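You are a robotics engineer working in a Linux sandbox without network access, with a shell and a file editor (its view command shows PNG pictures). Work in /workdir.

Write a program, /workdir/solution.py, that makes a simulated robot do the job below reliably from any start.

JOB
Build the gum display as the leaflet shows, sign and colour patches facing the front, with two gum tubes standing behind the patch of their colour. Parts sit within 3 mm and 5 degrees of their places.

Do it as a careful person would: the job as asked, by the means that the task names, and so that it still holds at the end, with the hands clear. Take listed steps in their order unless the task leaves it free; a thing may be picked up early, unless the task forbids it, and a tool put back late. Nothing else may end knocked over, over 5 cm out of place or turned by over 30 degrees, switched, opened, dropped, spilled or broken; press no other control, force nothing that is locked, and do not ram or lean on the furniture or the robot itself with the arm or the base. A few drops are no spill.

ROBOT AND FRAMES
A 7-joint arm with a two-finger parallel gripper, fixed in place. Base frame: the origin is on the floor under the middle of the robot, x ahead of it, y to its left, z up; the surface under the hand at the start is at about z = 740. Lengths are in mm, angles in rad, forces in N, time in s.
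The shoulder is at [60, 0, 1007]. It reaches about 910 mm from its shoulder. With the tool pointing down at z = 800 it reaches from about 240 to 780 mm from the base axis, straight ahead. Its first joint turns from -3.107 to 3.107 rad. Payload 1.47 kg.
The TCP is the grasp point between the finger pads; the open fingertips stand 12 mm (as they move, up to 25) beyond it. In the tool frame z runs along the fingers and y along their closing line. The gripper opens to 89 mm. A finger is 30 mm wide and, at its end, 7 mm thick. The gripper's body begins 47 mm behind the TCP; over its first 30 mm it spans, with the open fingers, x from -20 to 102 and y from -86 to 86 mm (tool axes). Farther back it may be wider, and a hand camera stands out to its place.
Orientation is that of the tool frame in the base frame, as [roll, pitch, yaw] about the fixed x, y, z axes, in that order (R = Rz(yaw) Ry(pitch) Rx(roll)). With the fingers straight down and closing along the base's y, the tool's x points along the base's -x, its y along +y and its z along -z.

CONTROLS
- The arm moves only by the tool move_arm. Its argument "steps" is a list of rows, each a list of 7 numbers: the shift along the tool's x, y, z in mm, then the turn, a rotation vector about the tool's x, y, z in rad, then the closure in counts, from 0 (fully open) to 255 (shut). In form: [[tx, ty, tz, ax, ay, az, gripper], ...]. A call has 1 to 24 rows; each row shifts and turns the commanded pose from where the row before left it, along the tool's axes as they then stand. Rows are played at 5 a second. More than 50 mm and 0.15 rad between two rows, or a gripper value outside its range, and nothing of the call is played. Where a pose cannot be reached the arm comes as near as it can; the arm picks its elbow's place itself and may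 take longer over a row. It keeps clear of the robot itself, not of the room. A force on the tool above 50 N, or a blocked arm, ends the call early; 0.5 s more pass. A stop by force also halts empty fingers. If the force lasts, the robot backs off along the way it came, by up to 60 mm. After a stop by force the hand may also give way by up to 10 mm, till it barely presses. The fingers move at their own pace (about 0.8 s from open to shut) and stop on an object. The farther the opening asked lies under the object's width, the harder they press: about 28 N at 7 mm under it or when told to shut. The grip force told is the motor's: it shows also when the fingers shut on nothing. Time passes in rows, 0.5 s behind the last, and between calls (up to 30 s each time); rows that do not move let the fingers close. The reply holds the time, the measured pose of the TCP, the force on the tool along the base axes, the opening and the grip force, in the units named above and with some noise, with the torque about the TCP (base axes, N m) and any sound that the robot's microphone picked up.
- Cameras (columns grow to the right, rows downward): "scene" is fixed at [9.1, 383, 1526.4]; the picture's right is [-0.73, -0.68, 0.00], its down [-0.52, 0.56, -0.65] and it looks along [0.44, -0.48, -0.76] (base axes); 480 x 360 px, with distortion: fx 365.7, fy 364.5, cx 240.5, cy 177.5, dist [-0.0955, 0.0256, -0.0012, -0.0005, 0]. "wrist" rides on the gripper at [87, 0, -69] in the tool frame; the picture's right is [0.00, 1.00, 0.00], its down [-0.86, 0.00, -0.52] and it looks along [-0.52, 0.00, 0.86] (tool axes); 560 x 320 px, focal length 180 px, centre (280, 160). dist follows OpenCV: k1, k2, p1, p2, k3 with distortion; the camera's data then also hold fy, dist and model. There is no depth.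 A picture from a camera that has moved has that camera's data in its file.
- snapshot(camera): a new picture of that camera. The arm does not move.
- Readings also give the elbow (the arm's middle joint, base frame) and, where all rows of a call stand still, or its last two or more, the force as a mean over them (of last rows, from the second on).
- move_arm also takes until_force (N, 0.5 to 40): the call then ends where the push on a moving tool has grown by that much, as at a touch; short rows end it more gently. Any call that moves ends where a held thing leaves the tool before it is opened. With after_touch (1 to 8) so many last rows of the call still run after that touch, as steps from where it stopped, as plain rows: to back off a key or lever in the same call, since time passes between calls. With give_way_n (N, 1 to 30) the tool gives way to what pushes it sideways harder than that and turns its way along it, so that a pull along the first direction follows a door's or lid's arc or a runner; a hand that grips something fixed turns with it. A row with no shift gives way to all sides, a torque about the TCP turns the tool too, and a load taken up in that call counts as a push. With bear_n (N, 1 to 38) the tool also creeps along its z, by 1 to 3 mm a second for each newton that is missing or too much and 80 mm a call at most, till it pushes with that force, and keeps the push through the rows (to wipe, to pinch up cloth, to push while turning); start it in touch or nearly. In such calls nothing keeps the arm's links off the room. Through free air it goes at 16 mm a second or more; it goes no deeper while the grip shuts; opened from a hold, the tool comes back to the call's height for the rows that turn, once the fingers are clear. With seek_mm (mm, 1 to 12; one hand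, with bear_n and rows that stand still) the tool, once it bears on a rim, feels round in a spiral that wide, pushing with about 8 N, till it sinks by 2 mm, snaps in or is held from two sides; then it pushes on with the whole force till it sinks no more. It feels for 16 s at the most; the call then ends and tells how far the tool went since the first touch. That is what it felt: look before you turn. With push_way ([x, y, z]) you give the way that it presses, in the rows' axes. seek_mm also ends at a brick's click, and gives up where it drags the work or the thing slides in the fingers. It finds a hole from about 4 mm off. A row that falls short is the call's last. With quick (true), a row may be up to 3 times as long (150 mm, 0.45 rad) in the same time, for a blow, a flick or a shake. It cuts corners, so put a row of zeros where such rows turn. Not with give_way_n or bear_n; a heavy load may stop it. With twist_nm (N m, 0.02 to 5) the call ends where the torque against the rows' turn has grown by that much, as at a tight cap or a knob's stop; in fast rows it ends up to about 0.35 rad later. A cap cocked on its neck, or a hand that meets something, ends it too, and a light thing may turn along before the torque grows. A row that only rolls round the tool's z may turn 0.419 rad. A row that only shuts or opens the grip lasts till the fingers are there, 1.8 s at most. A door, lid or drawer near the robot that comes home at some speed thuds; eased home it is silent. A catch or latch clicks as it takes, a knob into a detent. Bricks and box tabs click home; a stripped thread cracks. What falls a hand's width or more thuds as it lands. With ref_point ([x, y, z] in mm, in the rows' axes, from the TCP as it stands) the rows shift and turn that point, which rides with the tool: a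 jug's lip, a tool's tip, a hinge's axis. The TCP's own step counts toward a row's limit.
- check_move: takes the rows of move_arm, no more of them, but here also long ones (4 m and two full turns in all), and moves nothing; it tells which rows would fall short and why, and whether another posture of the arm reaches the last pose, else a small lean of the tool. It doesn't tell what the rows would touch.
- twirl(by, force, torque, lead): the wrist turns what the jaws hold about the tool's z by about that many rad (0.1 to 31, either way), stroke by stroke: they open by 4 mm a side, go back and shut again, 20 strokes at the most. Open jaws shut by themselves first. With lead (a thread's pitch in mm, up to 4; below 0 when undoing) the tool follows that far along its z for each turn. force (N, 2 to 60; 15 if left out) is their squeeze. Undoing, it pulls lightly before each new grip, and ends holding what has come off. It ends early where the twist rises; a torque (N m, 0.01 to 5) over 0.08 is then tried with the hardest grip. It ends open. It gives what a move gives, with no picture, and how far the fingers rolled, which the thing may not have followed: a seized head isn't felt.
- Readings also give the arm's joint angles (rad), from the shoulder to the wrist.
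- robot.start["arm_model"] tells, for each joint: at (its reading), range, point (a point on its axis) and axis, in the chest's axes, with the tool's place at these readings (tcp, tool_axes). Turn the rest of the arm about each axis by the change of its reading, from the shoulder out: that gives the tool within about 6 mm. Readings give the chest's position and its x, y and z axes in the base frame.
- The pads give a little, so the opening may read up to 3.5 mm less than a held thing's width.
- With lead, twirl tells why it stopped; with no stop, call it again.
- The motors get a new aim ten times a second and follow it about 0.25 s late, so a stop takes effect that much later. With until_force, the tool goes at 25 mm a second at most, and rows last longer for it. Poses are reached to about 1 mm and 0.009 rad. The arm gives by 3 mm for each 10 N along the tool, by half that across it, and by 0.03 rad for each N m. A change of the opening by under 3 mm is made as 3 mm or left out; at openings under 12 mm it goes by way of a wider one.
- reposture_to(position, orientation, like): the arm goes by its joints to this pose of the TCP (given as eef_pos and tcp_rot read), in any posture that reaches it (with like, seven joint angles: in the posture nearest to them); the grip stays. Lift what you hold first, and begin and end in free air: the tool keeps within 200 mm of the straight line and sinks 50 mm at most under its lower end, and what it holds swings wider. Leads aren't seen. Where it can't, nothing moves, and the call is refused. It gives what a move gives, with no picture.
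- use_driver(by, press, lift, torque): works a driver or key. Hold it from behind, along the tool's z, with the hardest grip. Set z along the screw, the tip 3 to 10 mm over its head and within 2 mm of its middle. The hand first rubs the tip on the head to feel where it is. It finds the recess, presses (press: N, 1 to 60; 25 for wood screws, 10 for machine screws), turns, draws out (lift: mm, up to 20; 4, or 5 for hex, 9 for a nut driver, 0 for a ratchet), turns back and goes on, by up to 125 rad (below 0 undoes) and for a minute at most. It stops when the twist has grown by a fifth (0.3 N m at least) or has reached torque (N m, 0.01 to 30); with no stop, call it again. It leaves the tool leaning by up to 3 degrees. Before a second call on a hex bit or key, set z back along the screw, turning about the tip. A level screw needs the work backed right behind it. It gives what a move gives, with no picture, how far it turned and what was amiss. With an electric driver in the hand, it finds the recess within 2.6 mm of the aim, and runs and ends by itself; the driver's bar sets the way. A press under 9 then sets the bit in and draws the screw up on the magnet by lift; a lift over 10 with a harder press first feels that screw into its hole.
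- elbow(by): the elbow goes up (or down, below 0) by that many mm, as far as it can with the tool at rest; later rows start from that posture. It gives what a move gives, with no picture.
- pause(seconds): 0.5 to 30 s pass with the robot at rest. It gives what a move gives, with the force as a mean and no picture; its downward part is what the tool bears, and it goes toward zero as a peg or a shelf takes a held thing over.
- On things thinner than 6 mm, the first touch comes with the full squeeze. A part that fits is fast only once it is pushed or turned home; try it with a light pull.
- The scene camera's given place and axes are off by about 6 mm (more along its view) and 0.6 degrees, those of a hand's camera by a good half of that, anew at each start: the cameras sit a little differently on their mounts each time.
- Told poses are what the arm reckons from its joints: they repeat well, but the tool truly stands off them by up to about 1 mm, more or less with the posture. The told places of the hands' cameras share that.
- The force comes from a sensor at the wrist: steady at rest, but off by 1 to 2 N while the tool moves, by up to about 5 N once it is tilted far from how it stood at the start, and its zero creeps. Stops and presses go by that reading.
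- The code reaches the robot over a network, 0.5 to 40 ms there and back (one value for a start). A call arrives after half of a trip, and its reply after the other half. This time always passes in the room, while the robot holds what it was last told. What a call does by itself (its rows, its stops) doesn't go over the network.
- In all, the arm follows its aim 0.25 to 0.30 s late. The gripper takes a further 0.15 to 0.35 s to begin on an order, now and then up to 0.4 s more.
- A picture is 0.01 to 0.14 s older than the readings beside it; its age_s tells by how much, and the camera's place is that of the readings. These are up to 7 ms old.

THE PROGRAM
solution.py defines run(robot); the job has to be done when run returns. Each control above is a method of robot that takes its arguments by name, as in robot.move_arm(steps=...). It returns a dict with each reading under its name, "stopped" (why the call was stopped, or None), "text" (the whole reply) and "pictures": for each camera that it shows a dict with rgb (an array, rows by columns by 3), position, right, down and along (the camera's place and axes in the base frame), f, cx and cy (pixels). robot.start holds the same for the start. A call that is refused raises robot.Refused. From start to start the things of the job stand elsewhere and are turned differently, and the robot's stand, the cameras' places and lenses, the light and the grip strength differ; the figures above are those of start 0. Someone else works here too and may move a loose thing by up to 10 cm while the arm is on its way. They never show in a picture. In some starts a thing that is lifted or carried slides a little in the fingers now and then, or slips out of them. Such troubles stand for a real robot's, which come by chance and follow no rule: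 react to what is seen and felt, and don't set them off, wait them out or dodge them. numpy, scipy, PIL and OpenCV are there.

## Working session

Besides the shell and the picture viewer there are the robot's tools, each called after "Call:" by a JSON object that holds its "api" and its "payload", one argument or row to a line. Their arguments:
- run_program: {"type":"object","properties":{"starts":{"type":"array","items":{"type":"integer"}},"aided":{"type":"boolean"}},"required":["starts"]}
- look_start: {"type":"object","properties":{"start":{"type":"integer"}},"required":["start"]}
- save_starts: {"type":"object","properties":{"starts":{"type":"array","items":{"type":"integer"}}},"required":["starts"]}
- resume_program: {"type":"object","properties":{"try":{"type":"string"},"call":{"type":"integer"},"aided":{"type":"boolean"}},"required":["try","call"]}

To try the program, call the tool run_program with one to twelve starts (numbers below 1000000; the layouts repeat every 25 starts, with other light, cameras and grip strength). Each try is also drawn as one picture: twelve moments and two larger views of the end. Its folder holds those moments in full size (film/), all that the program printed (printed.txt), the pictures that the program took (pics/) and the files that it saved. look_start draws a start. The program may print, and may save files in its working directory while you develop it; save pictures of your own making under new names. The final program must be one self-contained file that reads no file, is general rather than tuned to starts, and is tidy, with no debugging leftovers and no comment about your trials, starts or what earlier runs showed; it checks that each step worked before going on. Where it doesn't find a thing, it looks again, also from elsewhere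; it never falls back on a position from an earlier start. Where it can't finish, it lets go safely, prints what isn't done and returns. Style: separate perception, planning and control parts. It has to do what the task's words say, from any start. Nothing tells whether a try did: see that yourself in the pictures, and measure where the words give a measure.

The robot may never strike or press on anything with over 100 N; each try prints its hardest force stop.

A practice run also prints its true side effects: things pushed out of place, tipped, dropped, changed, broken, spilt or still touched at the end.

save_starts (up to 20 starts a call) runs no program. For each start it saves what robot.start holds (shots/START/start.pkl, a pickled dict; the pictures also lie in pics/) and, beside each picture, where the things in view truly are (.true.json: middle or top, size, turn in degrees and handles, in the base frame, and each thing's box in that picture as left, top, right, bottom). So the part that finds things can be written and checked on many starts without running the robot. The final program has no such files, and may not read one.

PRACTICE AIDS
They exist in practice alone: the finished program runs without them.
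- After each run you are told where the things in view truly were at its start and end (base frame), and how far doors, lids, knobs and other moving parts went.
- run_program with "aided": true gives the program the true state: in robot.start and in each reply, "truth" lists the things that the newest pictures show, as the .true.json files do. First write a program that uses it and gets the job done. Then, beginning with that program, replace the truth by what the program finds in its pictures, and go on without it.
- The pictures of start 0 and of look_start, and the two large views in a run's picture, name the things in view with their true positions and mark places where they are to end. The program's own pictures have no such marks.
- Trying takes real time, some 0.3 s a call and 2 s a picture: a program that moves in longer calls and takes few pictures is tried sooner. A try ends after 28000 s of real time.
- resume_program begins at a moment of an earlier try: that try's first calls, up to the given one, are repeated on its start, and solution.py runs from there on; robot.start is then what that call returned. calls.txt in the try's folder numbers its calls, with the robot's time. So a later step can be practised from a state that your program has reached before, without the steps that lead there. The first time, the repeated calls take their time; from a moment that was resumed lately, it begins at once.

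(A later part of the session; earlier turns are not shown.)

```bash
cd /workdir && sed -n 390,497p src/a_model.py
```

```text
def base_plate():
    shape = Shape("white")
    outline = rectangle(BASE_FRONT, BASE_BACK, -BASE_HALF_WIDTH, BASE_HALF_WIDTH)
    shape.solids.append(Solid(prism(outline, 2, -BASE_HEIGHT, 0)))
    shape.add_opening(outline, 0)
    for side in (-1, 1):
        slot, socket = side * SLOT_Y, side * POST_Y
        shape.add_opening(rectangle(-62.3, 62.3, slot - NOTCH / 2, slot + NOTCH / 2), 0)
        shape.add_opening(rectangle(POST_X - 6.3, POST_X + 6.3, socket - 8.3, socket + 8.3), 0)
    return shape


def step_block():
    shape = Shape("black", np.pi)
    outline = rectangle(-19, 19, -88, 88)
    shape.solids.append(Solid(prism(outline, 2, 0, STEP_HEIGHT)))
    shape.add_prism_edges(outline, 2, 0, STEP_HEIGHT)
    for side in (-1, 1):
        shape.add_opening(circle(4.3, 12, (0, side * LANE_PITCH)), STEP_HEIGHT, curved=True)
    return shape


def gum_tube(colour):
    shape = Shape(colour, 0)
    shape.solids.append(Solid(prism(circle(TUBE_RADIUS - 0.2, 12), 2, 0, TUBE_HEIGHT)))
    shape.add_prism_edges(circle(TUBE_RADIUS, 40), 2, 0, TUBE_HEIGHT, curved=True)
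    return shape


BASE = base_plate()
BASE_TURNED = BASE.turned(np.pi * Z)  # the other pose in which the base has the same outline
SHAPES = {
    "side panel": plate("red", 1, 124, (60, 98), above=[(-WALL_PITCH, 35), (0, 44), (WALL_PITCH, 49)]),
    "step block": step_block(),
    "tall wall": wall(74),
    "medium wall": wall(64),
    "low wall": wall(46),
    "lane divider": plate("blue", 1, 120, (24, 48), below=[(-WALL_PITCH, 8), (0, 17), (WALL_PITCH, 22)]),
    "sign post": plate("red", 1, 12, (POST_HEIGHT, POST_HEIGHT), above=[(0, POST_HEIGHT - FORK_DEPTH)],
                       thickness=16, notch=3.6),
    "header sign": plate("white", 0, 210, (72, 72), below=[(-POST_Y, SIGN_NOTCH), (POST_Y, SIGN_NOTCH)],
                         thickness=3, notch=16.6),
    **{f"{colour} gum tube": gum_tube(colour) for colour in FLAVOURS},
}


def footing(name):
    """How high a waiting part stands over the mat, and how much of it its rack hides."""
    if name.endswith(("tube", "block")):
        return 0.0, 1.0
    return RACK_FLOOR, 1 + (POST_RACK_DEPTH if name == "sign post" else RACK_DEPTH)


def rack_under(part, mat):
    """The piece of rack round the foot of a waiting part."""
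    (left, near, _), (right, far, _) = part.shape.bounds
    shape = Shape()
    outline = rectangle(left - 17, right + 17, near - 17, far + 17)
    shape.solids.append(Solid(prism(outline, 2, -RACK_FLOOR, footing(part.name)[1] - 1)))
    return Body(f"rack of a {part.kind}", shape, upright((*part.position[:2], mat + RACK_FLOOR), heading(part.pose)))


# ======================================================================================
# The hand, in the tool's frame
# ======================================================================================

FULL_OPENING = 88.8
LINK = 55.0
PAD = np.array([(x, 0, -z) for x in range(-15, 16) for z in range(36)])  # from the middle of the fingertips


def link_angle(opening):
    return np.arcsin((opening / 2 - 8.95) / LINK)


def fingertip(opening):
    """How far the fingertips stand beyond the TCP: they swing on parallel links."""
    return LINK * np.cos(link_angle(opening)) - 30.0


@lru_cache(maxsize=None)
def hand_shape(opening, wedged):
    """The hand as it shows or, for keeping clear of things, with each stepped finger filled out to a wedge."""
    shape = Shape()
    tip, inner, swing = fingertip(opening), opening / 2, link_angle(opening)
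    pivot = np.array([35.0, -91.0])
    joint = pivot + LINK * np.array([np.sin(swing), np.cos(swing)])
    elbow = pivot + 49.8 * np.array([np.sin(swing + 0.383), np.cos(swing + 0.383)])
    pieces = [(rectangle(inner, inner + 7, tip - 8, tip), 15),
              (rectangle(inner, inner + 11.5, tip - 40, tip - 8), 16),
              ([(inner, tip - 40), (inner + 19, tip - 40), (inner + 33, tip - 56),
                (inner + 33, tip - 68), (inner, tip - 68)], 17),
              ([(inner, tip - 68), (inner + 22, tip - 68), (30, -76), (10, -76)], 18),
              (np.vstack([circle(7.5, 6, corner) for corner in (pivot, elbow, joint)]), 8)]
    pieces = [prism(outline, 0, -half_width, half_width) for outline, half_width in pieces]
    if wedged:
        pieces[:3] = [np.vstack(pieces[:3])]
    shape.solids += [Solid(corners * (1, side, 1)) for corners in pieces for side in (-1, 1)]
    housing = np.vstack([extruded(rectangle(-26, 26, -51, 51), 2, -66), extruded(circle(44, 8), 2, -150)])
    wrist = prism(circle(48, 8), 2, -260, -150)
    electronics = prism(rectangle(-58, -30, -19, 19), 2, -130, -77)
    camera = prism([(30, -130), (110, -90), (103, -60), (75, -66), (30, -110)], 1, -20, 20)
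    shape.solids += [Solid(corners) for corners in (housing, wrist, electronics, camera)]
    return shape


def hand(tool, opening, wedged=True):
    return Body("hand", hand_shape(int(round(opening)), wedged), tool)
```

```bash
cd /workdir && cat src/d_plan.py
```

```text
# ======================================================================================
# Planning
# ======================================================================================

DOWN = np.diag([-1.0, 1.0, -1.0])
SHOULDER = np.array([60.0, 0.0, 1007.0])
WRIST_LENGTH, WRIST_OFFSET, WRIST_RADIUS = 247.0, 76.0, 70.0
HEADROOM = 32.0  # under what is carried, which may slide down in the fingers


def tool_turn(yaw, lean=0.0):
    """The tool pointing down with its camera looking towards the yaw; a lean lifts the camera."""
    return turn(Z * yaw) @ turn(Y * lean) @ DOWN


def tool_yaw(tool):
    return np.arctan2(-tool[0, 1], tool[1, 1])


def azimuth(frame):
    return np.arctan2(frame[1, 3], frame[0, 3])


def wrist_angle(tool):
    """Roughly where the last joint stands with the tool at this pose."""
    return wrapped(np.pi + azimuth(tool) - tool_yaw(tool))


def between(start, end, shares):
    """Poses on the straight way between two, with the turn that keeps the wrist off its stop."""
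    spin = wrapped(azimuth(end) - azimuth(start)) + wrist_angle(start) - wrist_angle(end)
    rest = Rotation.from_matrix(start[:3, :3].T @ turn(-Z * spin) @ end[:3, :3]).as_rotvec()
    return [pose(start[:3, 3] + share * (end[:3, 3] - start[:3, 3]),
                 turn(Z * spin * share) @ start[:3, :3] @ turn(rest * share)) for share in shares]


def way(start, end, stride, swing=0.14):
    """Even steps from one pose to another, none longer than the stride or the swing."""
    first = offset(start, between(start, end, [0.01])[0]) * 100
    count = int(max(np.linalg.norm(first[:3]) / stride, 1.1 * np.linalg.norm(first[3:]) / swing)) + 1
    shares = np.arange(1, count + 1) / count
    if count > 2 and stride > 15:
        shares = np.r_[0.25 / count, 0.9 / count, (np.arange(1, count - 1) + 0.8) / count, 1 - 0.3 / count, 1]
    return between(start, end, shares)


def way_out(tool):
    """The most upward direction that runs between the fingers."""
    return unit(Z - tool[2, 1] * tool[:3, 1])


def clear_of_bench(tool, opening, display):
    """Whether the hand keeps off the mat, and off the leaflet that leans back behind the display."""
    x, _, z = carry(inverse(display), hand(tool, opening).corners).T + [[0], [0], [BASE_HEIGHT]]
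    return z.min() > 0 and z.max() > 170 and (x < 145 + 0.5 * z).all()


def summits(heights, first, last):
    """The places between two over which a taut line has to be led to pass over all the heights."""
    excess = heights[first:last + 1] - np.linspace(heights[first], heights[last], last - first + 1)
    peak = first + excess.argmax()
    return [*summits(heights, first, peak), peak, *summits(heights, peak, last)] if excess.max() > 4 else []


def route(start, end, load, bodies, floor, berth):
    """Up, across and down, no higher than the load (bodies in the tool's frame) needs to pass over all.

    It passes over the floor, and over every body that comes within the berth of it."""
    tools = [start] + way(start, end, 15.0)
    cloud = np.vstack([carry(body.pose, body.shape.skin[::5]) for body in load] + [body.corners for body in load])
    points = np.array([carry(tool, cloud) for tool in tools])
    ground = np.full(points.shape[:2], floor)
    for body in bodies:
        sides = ConvexHull(body.corners[:, :2]).equations
        near = (points[..., :2] @ sides[:, :2].T + sides[:, 2]).max(axis=-1) < berth
        ground[near] = np.maximum(ground[near], body.corners[:, 2].max())
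    rises = np.maximum((ground + HEADROOM - points[..., 2]).max(axis=1), 0)
    stops = [0] * int(rises[0] > 1) + summits(rises, 0, len(tools) - 1) + [-1] * int(rises[-1] > 1)
    return [shifted(tools[stop], Z * rises[stop]) for stop in stops] + [end]


@dataclass
class Step:
    """A part and its place in the display."""
    name: str
    place: tuple
    entry: float           # over the place, where the part first meets its neighbours
    play: float = 0.0      # how far from the place it may come to stand; 0 if it is held there
    shortfall: float = 6.0  # within this height over the place it may be let go
    slot: bool = False     # whether it goes into a slot that is hardly longer than its foot

    @property
    def shape(self):
        return SHAPES[self.name]

    @property
    def goal(self):
        return pose(self.place)

    @property
    def mouth(self):
        return self.place + self.entry * Z

    @cached_property
    def body(self):
        return Body(self.name, self.shape, self.goal, max(-self.place[2], 0) + 1)

    def holds(self, part, display):
        """Whether the part stands in this place, or so nearly that it only needs to be set right."""
        miss = carry(inverse(display), part.position) - self.place
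        return part.pose[2, 2] > 0.9992 and (np.abs(miss) < (self.play + 2, self.play + 2, 5)).all()


def building_steps():
    sides, overlap = (-1, 1), FORK_DEPTH + SIGN_NOTCH
    return [*(Step("side panel", (0, side * SLOT_Y, -SLOT_DEPTH), SLOT_DEPTH, slot=True) for side in sides),
            Step("step block", (WALL_PITCH / 2, 0, 0), 26),
            Step("tall wall", (WALL_PITCH, 0, 0), 81),
            Step("medium wall", (0, 0, 0), 66),
            Step("low wall", (-WALL_PITCH, 0, 0), 52),
            *(Step("lane divider", (0, lane * LANE_PITCH, DIVIDER_LEVEL), 74 - DIVIDER_LEVEL) for lane in (1, 0, -1)),
            *(Step("sign post", (POST_X, side * POST_Y, -SOCKET_DEPTH), SOCKET_DEPTH) for side in sides),
            Step("header sign", (POST_X, 0, POST_HEIGHT - SOCKET_DEPTH - overlap), overlap, shortfall=24)]


def stocking_steps(colours):
    """The back row, then the front row; colours are those of the patches from left to right."""
    return [Step(f"{colour} gum tube", (x, y, z), 80 - z, play=3, shortfall=20)
            for x, z in ((WALL_PITCH / 2, STEP_HEIGHT), (-WALL_PITCH / 2, 0)) for colour, y in zip(colours, LANES)]


@dataclass
class Grip:
    """The ways to take a standing part from above, best first."""
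    axis: int       # of the part, along which the fingers close
    spots: tuple    # along the top: on a lopsided part to its back, else towards the camera's side
    depths: tuple   # of the fingertips under the top
    leans: tuple = (0.0, 0.15, -0.15, 0.3, -0.3, 0.45)
    rolls: tuple = (0.0,)  # a roll tips the hand towards one finger
    spins: tuple = (0.0,)  # about a round part, to put the fingers in the corners between its neighbours
    berth: float = 4.0     # between each finger and the part on the way to it
    gap: float = 4.0       # the same when it is let go


GRIPS = {
    "panel": Grip(1, (5, 24), (32, 26, 20)),
    "block": Grip(0, (0, 15, -15), (22, 16, 11, 4.5), berth=3.5),
    "wall": Grip(0, (0, 24, -24), (30, 24, 18)),
    "divider": Grip(1, (24, -24), (26, 20, 15)),
    "post": Grip(1, (0,), (40, 30), gap=3),
    "sign": Grip(0, (0, 24), (34, 26, 20), berth=5, gap=5),
    "tube": Grip(1, (-5, 0, 5), (20, 16, 13, 11, 9, 7), (0.2, 0.35, 0.0), spins=(0.75, 0.6, 0.45, 0.0, -0.75), gap=2),
}
SLANTED = dict(leans=(0.0,), spins=(0.0,), rolls=(0.2, -0.2, 0.3, -0.3, 0.4, -0.4))  # for a tight spot
SHALLOW = dict(spots=(0,), depths=(7, 5), leans=(0.0,), spins=(np.pi / 4, -np.pi / 4, 0.0), berth=2.0)  # for between neighbours
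TOUCHING = dict(depths=(0,), berth=0.0)  # for pressing on the top
STAGES = [(-25, 0, 0)] + [(x, y, -BASE_HEIGHT) for x in (-125, -160, -195) for y in (0, -70, -140, -210)]
STAGE_FRONT, STAGE_SIDE = -250.0, 300.0  # things are put down for a while on the base, or on the mat within these lines


@dataclass(eq=False)
class Grasp:
    part: Body
    hold: np.ndarray  # the tool's pose in the part's frame
    width: float
    depth: float
    berth: float = 5.0
    gap: float = 5.0
    slouch: np.ndarray = field(default_factory=pose)  # how the part lies till the closing fingers turn it

    @property
    def tool(self):
        return self.part.pose @ self.hold

    @property
    def above(self):
        """The tool's pose on its way to the grasp, with the fingertips well over the part."""
        direction = way_out(self.tool)
        return shifted(self.tool, direction * max(55, (self.part.corners[:, 2].max() + 45 - self.tool[2, 3]) / direction[2]))

    @property
    def opening(self):
        return self.width + 2 * self.berth

    @property
    def release(self):
        return self.width + 2 * self.gap


def top_grasps(part, grip):
    """The grip's ways to take the part, each with a cost."""
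    width = part.shape.size[grip.axis]
    for picks in product(*map(enumerate, (grip.spots, grip.depths, grip.leans, grip.rolls, grip.spins, (0, np.pi)))):
        ranks, (along, depth, lean, roll, spin, side) = zip(*picks)
        if roll and depth < width / 2 * abs(roll) + 4:
            continue
        yaw = spin + side + np.pi / 2 * (1 + grip.axis)
        spot = along * (X if part.shape.period > np.pi else tool_turn(yaw)[:, 0])
        spot[2] = part.shape.top(spot[None])[0] - depth
        hold = pose(spot, tool_turn(yaw, lean) @ turn(X * roll)) @ pose(-Z * fingertip(width))
        yield np.dot(ranks, (1.5, 1.2, 1, 0.5, 0.3, 0.1)), Grasp(part, hold, width, depth, grip.berth, grip.gap)


def spun(grasp):
    """The grasp itself or, on a round part, the same grasp from all sides, each with a cost."""
    part = grasp.part
    if part.shape.period:
        return [(0, grasp)]
    easiest = azimuth(part.pose) + np.pi - tool_yaw(grasp.tool)
    return [(0.3 * abs(spin), replace(grasp, part=part.at(part.pose @ upright((0, 0, 0), easiest + spin))))
            for spin in np.linspace(-2, 2, 9)]


def hand_room(tool, opening, bodies):
    """The room round the hand on its way down to the pose; none if the wrist can't turn so."""
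    if abs(wrist_angle(tool)) > 2.5:
        return 0.0
    return clearance(hand(tool, opening), bodies, np.outer((0, 12, 30, 55, 85), way_out(tool)))


def crowding(room):
    return max(4.5 - room, 0) ** 2 / 5


def cheapest_first(options):
    return sorted(options, key=lambda option: option[0])


def nearby(bodies, point, distance=260):
    return [body for body in bodies if np.linalg.norm(body.position[:2] - point[:2]) < distance]


def in_sight(tool, mount, bodies):
    """Whether the hand camera sees the place between the fingers."""
    eye, middle = (tool @ mount)[:3, 3], tool[None, :3, 3]
    return not any(body.shape.hull.blocks(carry(inverse(body.pose), eye), carry(inverse(body.pose), middle), 2)[0]
                   for body in bodies)


def roomy_moves(part, grip, goal, others, mount):
    """Pairs of a grasp and the goal that leave the hand room where the part stands and at its goal, best first."""
    here, there = nearby(others, part.position), nearby(others, goal[:3, 3])
    fitting, options = [], []
    for cost, grasp in top_grasps(part, grip):
        tool = goal @ grasp.hold
        room = hand_room(tool, grasp.release, there)
        if room > 1 and in_sight(tool, mount, there) and clearance(hand(grasp.tool, grasp.opening), [part]) > 1.5:
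            fitting.append((cost + crowding(room), grasp))
            grasp.rooms = room  #DEV
    for cost, plain in cheapest_first(fitting)[:None if part.shape.period else 25]:
        for spin_cost, grasp in spun(plain):
            if (room := hand_room(grasp.tool, grasp.opening, here)) > 1:
                options.append((cost + spin_cost + crowding(room), grasp))
                grasp.rooms = np.array([np.ravel(plain.rooms)[0], room])  #DEV
    return [(grasp, goal) for _, grasp in cheapest_first(options)]


def grasps_in_place(part, grip, others):
    """The grasps that leave the hand room on a part that is to stay where it is, best first."""
    options = [(cost + crowding(room), grasp) for cost, grasp in top_grasps(part, grip)
               if (room := hand_room(grasp.tool, grasp.opening, others)) > 0.3]
    return [grasp for _, grasp in cheapest_first(options)]


def side_grasp(part, spot, axes, floor, berth):
    """The deepest grasp through the spot that keeps the fingers above the floor, with its area of contact."""
    hull = part.shape.hull
    entry = hull.span(spot[None], axes[:, 2])[0][0]
    tip = pose(spot + axes[:, 2] * min(8, entry + 30), axes)
    for settled in (False, True):
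        enter, leave = hull.span(carry(tip, PAD), axes[:, 1])
        met = leave - enter > 2
        if met.sum() < 15 or leave[met].max() - enter[met].min() > FULL_OPENING - 8:
            return None, 0
        near, far = enter[met].min(), leave[met].max()
        hold = tip @ pose((0, (near + far) / 2, -fingertip(far - near)))
        grasp = Grasp(part, hold, far - near, 30, berth=min(berth, (FULL_OPENING - far + near) / 2))
        if settled:
            return grasp, met.sum()
        lowest = min(hand(grasp.tool, grasp.opening).corners[:, 2].min() - 0.8,
                     hand(grasp.tool, grasp.width).corners[:, 2].min() - 0.5)
        tip = tip @ pose(Z * max(floor - lowest, 0) / grasp.tool[2, 2])


def side_grasps(part, floor, berth=5.0):
    """Ways to take a part that lies anyhow, across either of its short sides, each with a cost.

    A plate that lies a little tilted is also pinched with the fingers level."""
    shape, up = part.shape, part.pose[2, :3]
    first, second, length = np.eye(3)[np.argsort(shape.size)]
    frames = [(first, second, length), (second, first, length)]
    if shape.thin and 0.01 < abs(up @ second) < 0.35:
        level = turn(unit(np.cross(second, up)) * -np.arcsin(up @ second))
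        frames.append((level @ second, level @ first, level @ length))
    for (closing, third, lengthwise), share, angle, side in product(frames, np.linspace(-1, 1, 5),
                                                                    np.arange(24) * np.pi / 12, (-1, 1)):
        inward = np.cos(angle) * third + np.sin(angle) * lengthwise
        if up @ inward < -0.55 and (shape.period or closing[1]):
            along = share * (shape.size @ length / 2 - 20)
            axes = np.c_[np.cross(side * closing, inward), side * closing, inward]
            grasp, area = side_grasp(part, shape.middle + along * length, axes, floor, berth)
            if grasp:
                yield (40 + 2 * abs(along)) / area, grasp


def skewed_grasps(part, floor, others):
    """Grasps by the faces of a plate that turn it about its lowest edge as the fingers close.

    They lift a leaning plate off what it leans on, or tilt a standing one away from a neighbour."""
    slouch, corners, loose = np.arcsin(part.face[2]), part.corners, clearance(part, others) > -2
    axis, pivot = unit(np.cross(Z, part.face)), corners[corners[:, 2].argmin()]
    reach = np.linalg.norm(np.cross(corners - pivot, axis), axis=1).max()
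    for angle in (0.2, -0.2, 0.35, -0.35, 0.5):
        turned = part.at(swung(part.pose, pivot, axis * angle))
        if slouch < 1.3 and (0 < angle < slouch + 0.1 or loose and clearance(turned, others) > -1.5):
            for cost, grasp in side_grasps(turned, floor, 4 + reach * np.sin(abs(angle))):
                pad = inverse(part.pose) @ grasp.tool @ pose(Z * fingertip(grasp.opening))
                enter, leave = part.shape.hull.span(carry(pad, PAD), pad[:3, 1])
                if grasp.width < THICKNESS + 1 and (caught := (leave > enter).sum()) > 80:
                    yield cost + 2 * abs(angle) + 100 / caught, replace(grasp, slouch=inverse(turned.pose) @ part.pose)


@dataclass
class Tipping:
    """A way to stand up a plate that lies flat: the flank of the shut fingers pushes its foot
    against the side of the base or a rack, and then takes its top edge up in an arc."""
    tool: np.ndarray  # on the floor, a little behind the top edge
    way: np.ndarray   # of the push
    run: float        # from there till the foot meets the side
    radius: float

    def outward(self, angle):
        return np.sin(angle) * Z - np.cos(angle) * self.way

    def shift(self, angle):
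        """From the start of the arc to the given angle of the plate."""
        return self.radius * (self.outward(angle) + self.way)


def tippings(part, others, display):
    """The ways to tip up the part, if it is a plate that lies flat with its foot close before a firm side."""
    shape, way = part.shape, unit(-part.pose[:3, 2] * (1, 1, 0))
    if not shape.thin or part.face[2] < 0.995:
        return
    foot = carry(part.pose, np.outer(np.linspace(-0.5, 0.5, 21), shape.size * (shape.size == shape.size.max())))
    runs = np.full((2, len(foot)), 99.0)  # from along the foot to loose things, and to firm ones
    for body in others:
        enter, leave = body.shape.hull.span(carry(inverse(body.pose), foot), way @ body.pose[:3, :3])
        firm = int(body.name == "base" or body.name.startswith("rack"))
        runs[firm] = np.minimum(runs[firm], np.where((enter < leave) & (leave > 0), enter, 99))
    run, radius = runs[1, 9:12].max(), shape.top(np.zeros((1, 3)))[0]
    if -8 < run < min(45, runs[0].min() - 3, runs[1].min() + 6):
        for side in (1, -1):
            tips = part.position - way * (radius + 25)
            tips[2] = part.corners[:, 2].min() + fingertip(0)
            tipping = Tipping(pose(tips, tool_turn(np.arctan2(*side * way[1::-1]))), way, run + 10, radius)
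            shifts = [3 * Z] + [3 * Z + (run + 5) * way + tipping.shift(angle) for angle in (0.5, 1, 1.5)]
            if all(arm_room(shifted(tipping.tool, shift), 0, others, display) > 2 for shift in shifts):
                yield tipping


def tipping_places(part, racks, things, display):
    """Poses for a plate, flat on the mat, from which it can be tipped up."""
    normal = part.face @ part.pose[:3, :3]
    attitude = np.array([Z, np.cross(normal, Z), normal]).round()  # with its own z along x, and the same face up
    for body, yaw, (run, along) in product(racks + things[:1], np.arange(4) * np.pi / 2, ((24, 0), (40, -12), (40, 12))):
        frame = upright((*body.centre[:2], display[2, 3] - BASE_HEIGHT), heading(body.pose) + yaw)
        spot = (carry(inverse(frame), body.corners)[:, 0].max() + run, along, part.shape.size.min() / 2)
        lying = part.at(frame @ pose(spot, attitude))
        x, y, _ = carry(inverse(display), lying.centre)
        if (x > STAGE_FRONT + 30 and abs(y) < STAGE_SIDE and clearance(lying, things + racks) > 3
                and any(tippings(lying, things + racks, display))):
            yield lying.pose


def wrist_joint(tool):
    """About where the arm's sixth joint is: behind the tool, and beside it towards the forearm."""
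    along = tool[:3, 2]
    swing = turn(unit(np.cross(-Z, along)) * np.arccos(np.clip(-along[2], -1, 1)))
    return tool[:3, 3] - WRIST_LENGTH * along - WRIST_OFFSET * swing @ turn(Z * azimuth(tool)) @ X


def strain(tool):
    """A cost for how far the tool is from pointing down, and the wrist from a handy distance to the shoulder."""
    distance = np.linalg.norm(wrist_joint(tool) - SHOULDER)
    return np.arccos(np.clip(-tool[2, 2], -1, 1)) ** 2 + (max(220 - distance, distance - 590, 0) / 40) ** 2


def arm_room(tool, opening, bodies, display):
    """The room round a hand that may be slanted far, and round the wrist behind it."""
    joint = wrist_joint(tool)
    if not clear_of_bench(tool, opening, display) or joint[2] < display[2, 3] + WRIST_RADIUS:
        return 0.0
    gaps = [body.shape.box.distance(carry(inverse(body.pose), [joint]))[0] - WRIST_RADIUS for body in bodies]
    corners = hand(tool, opening).corners
    gaps += [body.shape.hull.distance(carry(inverse(body.pose), corners)).min() for body in bodies]
    return min(gaps + [hand_room(tool, opening, nearby(bodies, tool[:3, 3], 400))])


def resting_poses(part, racks, things, display):
    """Free poses for the part outside the display, each with a cost.

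    Upright is best. Next comes a half-way stop: on another side or, for a plate, where it can be tipped up.
    Last, as it lies."""
    slots = [rack.pose @ spin for rack in racks if rack.kind == part.kind for spin in (pose(), HALF_TURN)]
    stages = [display @ upright(stage, yaw) for stage in STAGES for yaw in np.arange(8) * np.pi / 4]
    options = [(0, slot, pose()) for slot in slots] + [(0.5, stage, pose()) for stage in stages]
    if not part.stands and part.shape.thin:
        yield from ((50, place) for place in tipping_places(part, racks, things, display))
    elif not part.stands:
        quarters = [part.shape.turned(np.eye(3)[GRIPS[part.kind].axis] * side * np.pi / 2) for side in (-1, 1)]
        options += [(50, stage, quarter) for stage in stages for quarter in quarters
                    if abs(quarter[2, :3] @ part.pose[2, :3]) < 0.7]
    if not part.stands:
        lying = pose((0, 0, 0), turn(levelling(part.pose)) @ part.pose[:3, :3]) @ pose(-part.shape.middle)
        options += [(100, stage, lying) for stage in stages]
    for cost, home, attitude in options:
        body = part.at(home @ attitude)
        body = part.at(shifted(body.pose, Z * (home[2, 3] - body.corners[:, 2].min())))
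        others = things if any(home is slot for slot in slots) else things + racks
        distance = np.linalg.norm(body.centre - part.centre)
        if carry(inverse(display), body.corners)[:, 0].min() > STAGE_FRONT and (distance > 20 or not part.stands):
            if clearance(body, others, [6 * Z]) > 3:
                yield cost + distance / 300 + (30 - clearance(body, others, [30 * Z], 30)) / 15, body.pose


def homeward_moves(part, goals, others, display):
    """Pairs of a grasp and one of the goals for a part that has fallen or stands in a tight spot, best first."""
    lowest, levels = part.corners[:, 2].min(), display[2, 3] - BASE_HEIGHT + LEVELS
    tops = {round(body.corners[:, 2].max(), 1) for body in others if clearance(part, [body]) < 15}
    floors = [levels[levels < lowest + 3].max(initial=lowest)]
    floors += sorted(top for top in tops if lowest + 3 < top < part.corners[:, 2].max() - 4)[:2]
    grasps, options = [grasp for floor in floors for grasp in side_grasps(part, floor)], []
    if part.shape.thin:
        grasps += [grasp for floor in floors for grasp in skewed_grasps(part, floor, others)]
    elif part.stands:
        grasps += top_grasps(part, replace(GRIPS[part.kind], **SLANTED))
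        grasps = [(cost + spin_cost, grasp) for cost, plain in grasps for spin_cost, grasp in spun(plain)]
    for cost, grasp in grasps:
        room = arm_room(grasp.tool, grasp.opening, others, display)
        if room > 0.3 and hand_room(grasp.tool, grasp.opening, [part]) > 2:
            cost += strain(grasp.tool) + 0.3 * crowding(room)
            options += [(cost + goal_cost + strain(goal @ grasp.hold), grasp, goal)
                        for goal_cost, goal in goals if (goal @ grasp.hold)[2, 2] < 0.05]
    for _, grasp, goal in cheapest_first(options):
        if arm_room(goal @ grasp.hold, grasp.opening, others, display) > 4:
            yield grasp, goal


def feet(held, tool):
    """The lowest corners of a held part's box with the tool at that pose, in the tool's frame."""
    corners = carry(held.pose, held.shape.box.corners)
    return corners[np.argsort(corners @ tool[2, :3])[:4]]


def foot_line(held, tool):
    """The middle of a held part's foot with the tool at that pose, and its longer side, away from the camera."""
    corners = carry(tool, feet(held, tool))
    side = sorted(corners - corners[0], key=np.linalg.norm)[2]
    return corners.mean(axis=0), -side if side @ tool[:3, 0] > 0 else side
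```

```bash
cd /workdir && cat src/e_arm.py src/f_bench.py
```

```text
# ======================================================================================
# Control
# ======================================================================================

SHUT = 255
MOST_ROWS = 24
OPENINGS, CLOSURES = (0, 11.9, 22.7, 36.7, 54, 72.1, FULL_OPENING), (SHUT, 220, 190, 150, 100, 50, 0)
PARKING_LEVEL = 1080.0
PLAIN_POSTURE = (-0.3, 0.0, 2.0, 0.0, 1.4, 0.0)  # of all joints but the first


def closure_for(opening):
    return float(np.interp(opening, OPENINGS, CLOSURES))


def opening_for(closure):
    return float(np.interp(closure, CLOSURES[::-1], OPENINGS[::-1]))


def nearest_on(path, tool):
    """The pose on the path that the tool has got to; the tool's own if it has left the path."""
    poses = [nudged(before, share * offset(before, after))
             for before, after in zip(path, path[1:]) for share in np.linspace(0, 1, 11)]
    misses = [separation(tool, other) for other in poses]
    return poses[np.argmin(misses)] if min(misses) < 2.5 else tool


class Arm:
    """Moves the tool along paths of poses and keeps track of what it was told."""

    def __init__(self, robot):
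        self.robot = robot
        self.reading = robot.start
        self.aim = self.tool
        self.closure = closure_for(self.opening)
        self.grip_width = 0.0  # of what the fingers hold

    @property
    def tool(self):
        return pose(self.reading["eef_pos"], Rotation.from_euler("xyz", self.reading["tcp_rot"]).as_matrix())

    @property
    def opening(self):
        return self.reading["gripper_width"]

    def order(self, control, **arguments):
        try:
            return control(**arguments)
        except self.robot.Refused as refusal:
            raise Setback(f"the robot refused an order: {refusal}") from refusal

    def rows(self, path):
        """Rows for the path, rounded as the robot takes them, and the poses that they lead through."""
        rows, poses = [], [self.aim]
        for target in path:
            twist = offset(poses[-1], target)
            twist = np.r_[twist[:3].round(1), twist[3:].round(3)]
            rows.append([*map(float, twist), self.closure])
            poses.append(nudged(poses[-1], twist))
        return rows, poses

    def play(self, path, **options):
        """Follows the path; False if it was stopped on the way."""
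        for first in range(0, len(path), MOST_ROWS):
            rows, poses = self.rows(path[first:first + MOST_ROWS])
            self.reading = self.order(self.robot.move_arm, steps=rows, **options)
            stopped = self.reading["stopped"]
            log_reading(self)  #DEV
            stopped = stopped or separation(self.tool, poses[-1]) > 20
            self.aim = nearest_on(poses, self.tool) if stopped else poses[-1]
            if self.opening < 0.5 * self.grip_width:
                self.grip_width = 0.0
                raise Setback("it slipped out of the fingers")
            if stopped:
                return False
        return True

    def reaches(self, *poses):
        """Whether the tool can go to these poses, one after another, with some reach to spare."""
        path, poses = [], tuple(shifted(target, 4 * unit(target[:3, 3] * (1, 1, 0))) for target in poses)
        for before, after in zip((self.aim,) + poses, poses):
            path += between(before, after, np.linspace(0, 1, 1 + min(3, MOST_ROWS // len(poses)))[1:])
        with suppress(Setback):
            return "every row is in reach" in self.order(self.robot.check_move, steps=self.rows(path)[0])["text"]
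        return False

    def unwind(self):
        """Goes high over the bench and takes a plain posture there, with all joints far from their ends."""
        angle, rise = azimuth(self.aim), Z * max(PARKING_LEVEL - self.aim[2, 3], 0)
        share = next((share for share in (1, 0.6, 0.3) if self.reaches(shifted(self.aim, share * rise))), 0)
        inward = turn(Z * angle) @ X * -120 * (share < 1)  # a stretched arm has to draw in on its way up
        self.move(shifted(self.aim, share * rise), shifted(self.aim, rise + inward))
        rotation = Rotation.from_matrix(tool_turn(angle + np.pi)).as_euler("xyz")
        position = turn(Z * angle) @ (420, 0, PARKING_LEVEL)
        with suppress(Setback):
            self.reading = self.order(self.robot.reposture_to, position=position.tolist(), orientation=rotation.tolist(),
                                      like=[float(angle), *PLAIN_POSTURE])
        note("unwound", self.reading["joint angles"], self.reading["stopped"])  #DEV
        self.aim = self.tool

    def path(self, poses, stride):
        return [stop for before, after in zip((self.aim,) + poses, poses) for stop in way(before, after, stride)]

    def move(self, *poses, stride=42.0):
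        """Goes through free air by way of the poses and comes to rest at the last."""
        if not self.play(self.path(poses, stride) + [poses[-1]] * 2):
            nearly = [index for index, via in enumerate(poses[:-1]) if separation(self.tool, via) < 20]
            if nearly and not self.reading["stopped"]:  # a pose on the way lay just out of reach
                return self.move(*poses[nearly[-1] + 1:], stride=stride)
            setback = Bump("the arm met something") if self.reading["stopped"] else OutOfReach("the arm fell short")
            self.rest(4)
            raise setback
        error = offset(self.tool, poses[-1])
        if np.linalg.norm(error[:3]) > 1.3 or np.abs(error[3:]).max() > 0.009:
            note("move error", error * [1, 1, 1, 1e3, 1e3, 1e3])  #DEV
            self.aim = self.tool
            self.play(self.path(poses[-1:], stride) + [poses[-1]] * 2)

    def feel(self, *poses, stride=2.0, force=4.0):
        """Goes slowly by way of the poses till the tool touches something; False if it did."""
        return self.play(self.path(poses, stride), until_force=force)

    def shift(self, shift, stride=2.0, force=4.0):
        """Feels its way straight along the shift."""
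        return self.feel(shifted(self.aim, shift), stride=stride, force=force)

    def snug_up(self, direction, most):
        """Creeps along the direction, a mm at a time, till something pushes back; False if nothing does."""
        self.rest()
        unloaded = np.array(self.reading["force"])
        for _ in range(most):
            self.play([shifted(self.aim, direction)] * 2)
            note("   snug", self.tool[:3, 3] @ direction, (unloaded - self.reading["force"]) @ direction, self.reading["force"])  #DEV
            if (unloaded - self.reading["force"]) @ direction > 2:
                return True
        return False

    def seek(self):
        """Pushes down on what the tool rests on and feels round for a way in."""
        self.play([self.aim] * 2, bear_n=8, seek_mm=4, push_way=[*map(float, -self.aim[2, :3])])
        self.aim = self.tool

    def bear(self, path, direction, force):
        """Follows the path while the tool keeps pushing along the direction."""
        self.play(path, bear_n=force, push_way=[*map(float, direction @ self.aim[:3, :3])])
        self.aim = self.tool

    def rest(self, rows=2):
        self.play([self.aim] * rows)

    def open_to(self, opening):
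        self.closure, self.grip_width = closure_for(opening), 0.0
        self.rest(3)
        note("   opened", opening, self.opening, np.array(self.reading["joint angles"]))  #DEV

    def grip(self, width):
        """Shuts the fingers; False if they did not stop on something of that width."""
        self.closure = SHUT
        self.rest(3)
        note("   closed", self.opening, self.reading["finger_force"], self.reading["force"])  #DEV
        if abs(self.opening - width) > 0.15 * width + 1:
            return False
        self.grip_width = width
        return True

    def line_up(self, goal, points):
        """Brings points that ride with the tool as near to their level place as the motors' steps allow."""
        best, least = None, np.inf
        for _ in range(4):
            tool = self.tool
            misses = (carry(goal, points) - carry(tool, points))[:, :2]
            worst = np.linalg.norm(misses, axis=1).max()
            if worst < least:
                best, least = self.aim, worst
            if least < 0.5:
                return
            spin = turn(Z * 0.7 * wrapped(tool_yaw(goal) - tool_yaw(tool)))
            self.play([pose(self.aim[:3, 3] + [*0.7 * misses.mean(axis=0), 0], spin @ self.aim[:3, :3])] * 3)
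        note("   line up", least)  #DEV
        self.play([best] * 3)


# ======================================================================================
# The job: keeping track of the bench
# ======================================================================================

MAT_LEVEL = 747.0
ROUND = (((-2, 0.1), (-1.2, 0.25), (-2.2, -0.3)), ((0, 0.5), (0, 0.65)),  # four stances, with some to fall back on
         ((0, 0.0), (0, 0.15), (0.8, 0.5)), ((2, 0.1), (1.2, 0.25), (2.2, -0.3)))
KIT = [step.name for step in building_steps() + stocking_steps(FLAVOURS)]


def kit_without(bodies):
    names = list(KIT)
    for body in bodies:
        names.remove(body.name)
    return names


class Bench:
    """What is known of the bench, and the looking by which it is kept up to date."""

    def __init__(self, robot, arm):
        self.robot, self.arm = robot, arm
        self.mount = inverse(arm.tool) @ told_place(robot.start["pictures"]["wrist"])
        self.grey = None
        self.display = None
        self.base = Body("base", BASE, pose(), -5)
        self.built = []    # the parts that are in place, in the display's frame
        self.loose, self.racks = [], []
        self.held = None   # the part in the fingers, in the tool's frame
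        self.stray = None  # a part that has left the fingers and not been seen since, where it is thought to be

    @property
    def mat(self):
        return self.display[2, 3] - BASE_HEIGHT

    def assembly(self):
        return [] if self.display is None else moved([self.base] + self.built, pose(), self.display)

    def things(self, but=None):
        return [body for body in self.assembly() + self.loose + [self.stray] if body and body is not but]

    def obstacles(self, but=None):
        return self.things(but) + self.racks

    def way_to(self, start, end, held, but=None):
        """The empty hand keeps well away from all. A part is carried low, so that it has not far to fall."""
        if not held:
            return route(start, end, [hand(pose(), FULL_OPENING)], self.things(but), MAT_LEVEL + 88, 80)
        load = [hand(pose(), min(np.ptp(held.corners[:, 1]), FULL_OPENING)), held]
        floor = self.mat + (0 if held.kind == "tube" else TUBE_HEIGHT)  # the tubes are only watched when it is their turn
        return route(start, end, load, self.obstacles(but), floor, 20)

    def travel(self, end):
        self.arm.move(*self.way_to(self.arm.aim, end, self.held))

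    # Taking pictures

    def snap(self):
        picture = self.robot.snapshot(camera="wrist")["pictures"]["wrist"]
        keep(self)  #DEV
        tool = self.arm.tool
        return View(picture, tool @ self.mount, hand(tool, self.arm.opening, wedged=False), self.grey)

    def look(self, target, distance, stances):
        """A view of the target from the first stance (yaw and lean) that the arm can take, or None."""
        for share, (yaw, lean) in product((1, 1.25), stances):
            camera = tool_turn(yaw, lean) @ self.mount[:3, :3]
            tool = pose(target - share * distance * camera[:, 2], camera) @ inverse(self.mount)
            opening = opening_for(self.arm.closure)
            if ((self.display is None or clear_of_bench(tool, opening, self.display))
                    and hand_room(tool, opening, self.obstacles()) > 12
                    and self.arm.reaches(*self.way_to(self.arm.aim, tool, self.held))):
                with suppress(OutOfReach):
                    self.travel(tool)
                    return self.snap()
                self.arm.unwind()
        return None

    def look_down(self, target, distance):
        yaw = np.arctan2(target[1], target[0]) if self.display is None else heading(self.display)
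        return self.look(target, distance, [(yaw + np.pi + spin, lean) for spin in (0, 1.2, -1.2) for lean in (0.4, 0.15)])

    def look_at_front(self, frame, point, distance):
        stances = [(heading(frame) + spin, lean) for lean in (0, -0.25) for spin in (0.7, -0.7, 0, 1.0, -1.0)]
        return self.look(carry(frame, point), distance, stances)

    def look_round(self, target):
        """Views of the target from several sides."""
        self.arm.closure = closure_for(FULL_OPENING)
        yaw = np.arctan2(target[1], target[0]) + np.pi
        views = [self.look(target, 270, [(yaw + spin, lean) for spin, lean in stances]) for stances in ROUND]
        return [view for view in views if view]

    # Finding the display

    def spot_base(self, target):
        """The rough pose of the base, but for a half turn, if it lies near the target."""
        view = self.look_down(target, 410)
        guesses = Chart([view], target, 300, cell=3).candidates(BASE, target[2], 3) if view else []
        fits = [locate([view], self.base.at(guess), [], 12, 4) for guess in guesses]
        note("base", [(round(float(f.support), 2), f.count) for f in fits])  #DEV
        return max(fits, key=lambda result: result.count, default=None)

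    def find_display(self):
        """Looks where the scene camera sees a likely base, then all over the bench."""
        level = MAT_LEVEL + BASE_HEIGHT
        picture = self.robot.snapshot(camera="scene")["pictures"]["scene"]
        chart = Chart([View(picture, told_place(picture))], 350 * X, 600, cell=5)
        targets = [guess[:3, 3] for guess in chart.candidates(BASE, level, 1)]
        targets += [turn(Z * angle) @ (520, 0, level) for angle in (0, 0.6, -0.6, 1.2, -1.2, 1.8, -1.8)]
        for target in targets:
            best = self.spot_base(target)
            if best and best.support > 0.6 and best.count > 80 and self.measure_display(best.pose):
                return
        raise Trouble("the display's base was not found")

    def measure_display(self, rough):
        """Looks at the base from all sides, which also tells how the camera sits on the hand."""
        sightings, views = [], []
        for yaw, lean in ((np.pi, 0.4), (np.pi / 2, 0.4), (np.pi / 2, 0), (np.pi, 0), (-np.pi / 2, 0), (-np.pi / 2, 0.4)):
            view = self.look(carry(rough, 10 * X), 275 - 70 * lean, [(heading(rough) + yaw, lean)])
            if not view:
                continue
            if not sightings:
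                turns = [locate([view], self.base.at(guess), [], 9, 4) for guess in (rough, rough @ BASE_TURNED)]
                note("turns", [(round(float(f.support), 2), f.count) for f in turns])  #DEV
                rough = max(turns, key=lambda result: result.count).pose
            near = locate([view], self.base.at(rough), [], 9, 4).pose
            seen = fit([view], [self.base.at(near)], [], near, np.repeat([10, 0.03], 3))
            if seen.support > 0.6:
                sightings.append((view.hand.pose, seen))
                views.append(view)
        if len(sightings) < 4:
            return False
        self.grey = mat_colour(views, rough)
        self.mount, self.display = calibrate(sightings, self.mount, rough)
        note("display", self.display[:3, 3], np.degrees(heading(self.display)), "grey", self.grey)  #DEV
        return True

    def track(self, view, point):
        """Sets the display's pose by this view, most exactly at the given point of it; False if it isn't seen."""
        bodies = self.assembly()
        scenery = self.things()[len(bodies):] + moved([self.held] * bool(self.held), pose(), view.hand.pose)
        shifts, yaws = np.linspace(-10, 10, 17), np.linspace(-0.04, 0.04, 9)
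        starts = self.display, search([view], bodies, scenery, self.display, {0: shifts, 1: shifts, 5: yaws}, 20)
        spread = (4, 4, 2, 0.005, 0.005, 0.015)
        result = max((fit([view], bodies, scenery, self.display, spread, start, (3, 2, 1.2)) for start in starts),
                     key=lambda result: result.count)
        seen, known = carry(result.pose, point), carry(self.display, point)
        seen += (seen - view.eye) * (known - seen)[2] / (seen - view.eye)[2]
        note("   display", (seen - known) @ self.display[:3, :3], wrapped(heading(result.pose) - heading(self.display)) * 1e3, result.support, result.count)  #DEV
        if result.support > 0.5:
            self.display = upright(seen, heading(result.pose)) @ pose(-point)
        return result.support > 0.5

    def find_display_again(self):
        """Looks for the display from above when it is not where it was."""
        former, best = self.display, self.spot_base(self.display[:3, 3])
        view = self.snap()
        for guess in [former] + ([best.pose, best.pose @ BASE_TURNED] if best else []):
            self.display = upright((*guess[:2, 3], former[2, 3]), heading(guess))
            if abs(wrapped(heading(guess) - heading(former))) < 1.5 and self.track(view, np.zeros(3)):
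                return
        self.display = former
        raise Setback("the display was not found again")

    # Finding the parts

    def add_loose(self, part):
        """Notes a part that was found; one that looks the same from behind is taken to face the front."""
        if part.stands and part.shape.period < 4 and part.pose[:3, 0] @ self.display[:3, 0] < 0:
            part.pose = part.pose @ HALF_TURN
        note("found", part.name, offset(self.display, part.pose) * [1, 1, 1, 57.3, 57.3, 57.3], part.centre)  #DEV
        self.loose.append(part)

    def survey(self, spots, distance):
        """Looks down at the spots and adds the standing parts that aren't known yet, the tallest first."""
        views = [view for spot in spots if (view := self.look_down(spot, distance))]
        middle = np.mean(spots, axis=0)
        chart = Chart(views, middle, np.abs(spots - middle).max() + 140)
        for name in sorted(kit_without(self.built + self.loose), key=lambda name: -SHAPES[name].size[2]):
            if views and (part := chart.find(name, self.mat, self.things())):
                self.add_loose(part)
                self.racks += [rack_under(part, self.mat)] * (part.sunk > 2)

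    def survey_bench(self, stagger=0.0):
        """Surveys the bench in lines across the display; a stagger puts them between the first ones."""
        columns = np.arange(-270 - 90 * stagger, 361 + 90 * stagger - 90, 180)
        lines = [[(x + 65 * stagger, y, 30) for y in columns[::(-1) ** row]] for row, x in enumerate((20, -110, -240))]
        self.survey(carry(self.display, np.vstack(lines)), 265 - 35 * stagger)

    def search_near(self, former, point):
        """Looks round the point for a part that may lie in any way, and adds it; False if it isn't there."""
        for _ in range(2):
            views = self.look_round(np.array([*point[:2], max(point[2], self.mat + 30)]))
            part = views and find_fallen(views, former, self.obstacles(self.stray), np.array([*point[:2], self.mat]))
            if not part:
                return False
            point, last_point = part.centre, point
            if np.linalg.norm((point - last_point)[:2]) < 70:
                break
        self.add_loose(replace(part, sunk=footing(part.name)[1] if part.stands else -1))
        return True

    def search_everywhere(self, former):
        """Searches the bench for a part that may lie in any way, nearest to its former place first."""
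        spots = carry(self.display, [(x, y, 0) for x in (20, -170) for y in (-400, -200, 0, 200, 400)])
        spots = sorted(spots, key=lambda spot: np.linalg.norm(spot - former.centre))
        return any(self.search_near(former, spot) for spot in spots)

    def find_stray(self):
        if self.stray and not self.search_near(self.stray, self.stray.centre):
            self.search_everywhere(self.stray)
        self.stray = None

    def find(self, name, point):
        """The loose part of that name nearest to the point, a fallen one first; looks again if none is known."""
        searches = (lambda: None, lambda: self.survey_bench(1), self.survey_bench,
                    lambda: self.search_everywhere(Body(name, SHAPES[name], pose(point))))
        for look_again in searches:
            look_again()
            if parts := [body for body in self.loose if body.name == name]:
                return min(parts, key=lambda body: (body.stands, np.linalg.norm(body.position - point)))
        raise Missing(f"no {name} was found")

    def read_front(self, part, height, read):
        """Looks at the part's faces in turn till one can be read, and takes that one as its front."""
        for distance in (210, 210, 260, 260):
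            view = self.look_at_front(part.pose, height * Z, distance)
            if view and (reading := read(view, part, self.things(part))):
                return reading
            part.pose = part.pose @ HALF_TURN
        return None

    # Checking

    def sight(self, view, body):
        """The fit of a body that should rest where it was last seen."""
        frame = upright(body.position, tool_yaw(view.hand.pose))
        span = np.linalg.norm((body.corners - body.position)[:, :2], axis=1).max()
        spread = (1.5, 1.5, 0.1, 0.002, 0.002, min(1.5 / span, 0.03) if body.shape.period or not body.stands else 1e-4)
        result = fit([view], [body], self.things(body), frame, spread, reaches=(4, 2.5, 1.5))
        note("   see", body.name, offset(frame, result.pose) * [1, 1, 1, 1e3, 1e3, 1e3], result.support, result.count, result.expected, SHARES)  #DEV
        return replace(result, pose=moved([body], frame, result.pose)[0].pose)

    def confirm(self, part):
        """Checks that the part and its free-standing neighbours are where they were; finds them again if not."""
        view = self.snap()
        seen = self.sight(view, part)
        gone = [part] * (seen.support < (0.55 if part.stands else 0.4))
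        for body in nearby(self.loose, part.position, 190):
            if body is not part and body.sunk < 2:
                result = self.sight(view, body)
                gone += [body] * (result.expected > 25 and result.support < 0.3)
        part.pose = seen.pose
        for body in gone:
            note("gone", body.name, body.position)  #DEV
            self.loose.remove(body)
            count = len(self.loose)
            if body.stands:
                self.survey(np.array([*body.position[:2], self.mat + 50]) + extruded(circle(75, 4), 2, 0), 250)
            if len(self.loose) == count:
                self.search_near(body, body.centre)
        return not gone

    def sight_held(self, view, held, slack):
        """A held part as this view shows it, in the tool's frame; it may be off along the pads by the slack."""
        tool = view.hand.pose
        body = held.at(tool @ held.pose)
        frame = upright(body.position, tool_yaw(tool))
        length = np.abs((body.corners - body.position) @ frame[:3, 0]).max()
        result = fit([view], [body], self.things(), frame, (slack, 1, 0.1, 0.004, 0.06 / length, 0.006),
                     reaches=(4, 2.5, 1.5, 1.2))
        note("   held", offset(frame, result.pose) * [1, 1, 1, 1e3, 1e3, 1e3], result.support, result.count)  #DEV
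        return moved([body], frame, inverse(tool) @ result.pose)[0]

    def sight_placed(self, step):
        """Whether the part that was let go shows at its goal, and how far beside it."""
        view = None
        if step.body.kind == "sign":
            view = self.look_at_front(self.display, step.mouth, 260)
        elif step.body.kind == "tube":
            view = self.look_down(carry(self.display, step.place + TUBE_HEIGHT * Z), 200)
        view = view or self.snap()
        self.track(view, step.mouth)
        self.stray = body = step.body.at(self.display @ step.goal)
        spread = (*[max(step.play, 0.5)] * 2, 0.5, 0.005, 0.005, 0.005 * bool(step.shape.period) + 1e-4)
        result = fit([view], [body], self.things(body), body.pose, spread, reaches=(4, 2.5, 1.5))
        note("   placed", offset(body.pose, result.pose) * [1, 1, 1, 1e3, 1e3, 1e3], result.support, result.count, SHARES)  #DEV
        return result.support > 0.5, offset(body.pose, result.pose)[:2] * bool(step.play)
```

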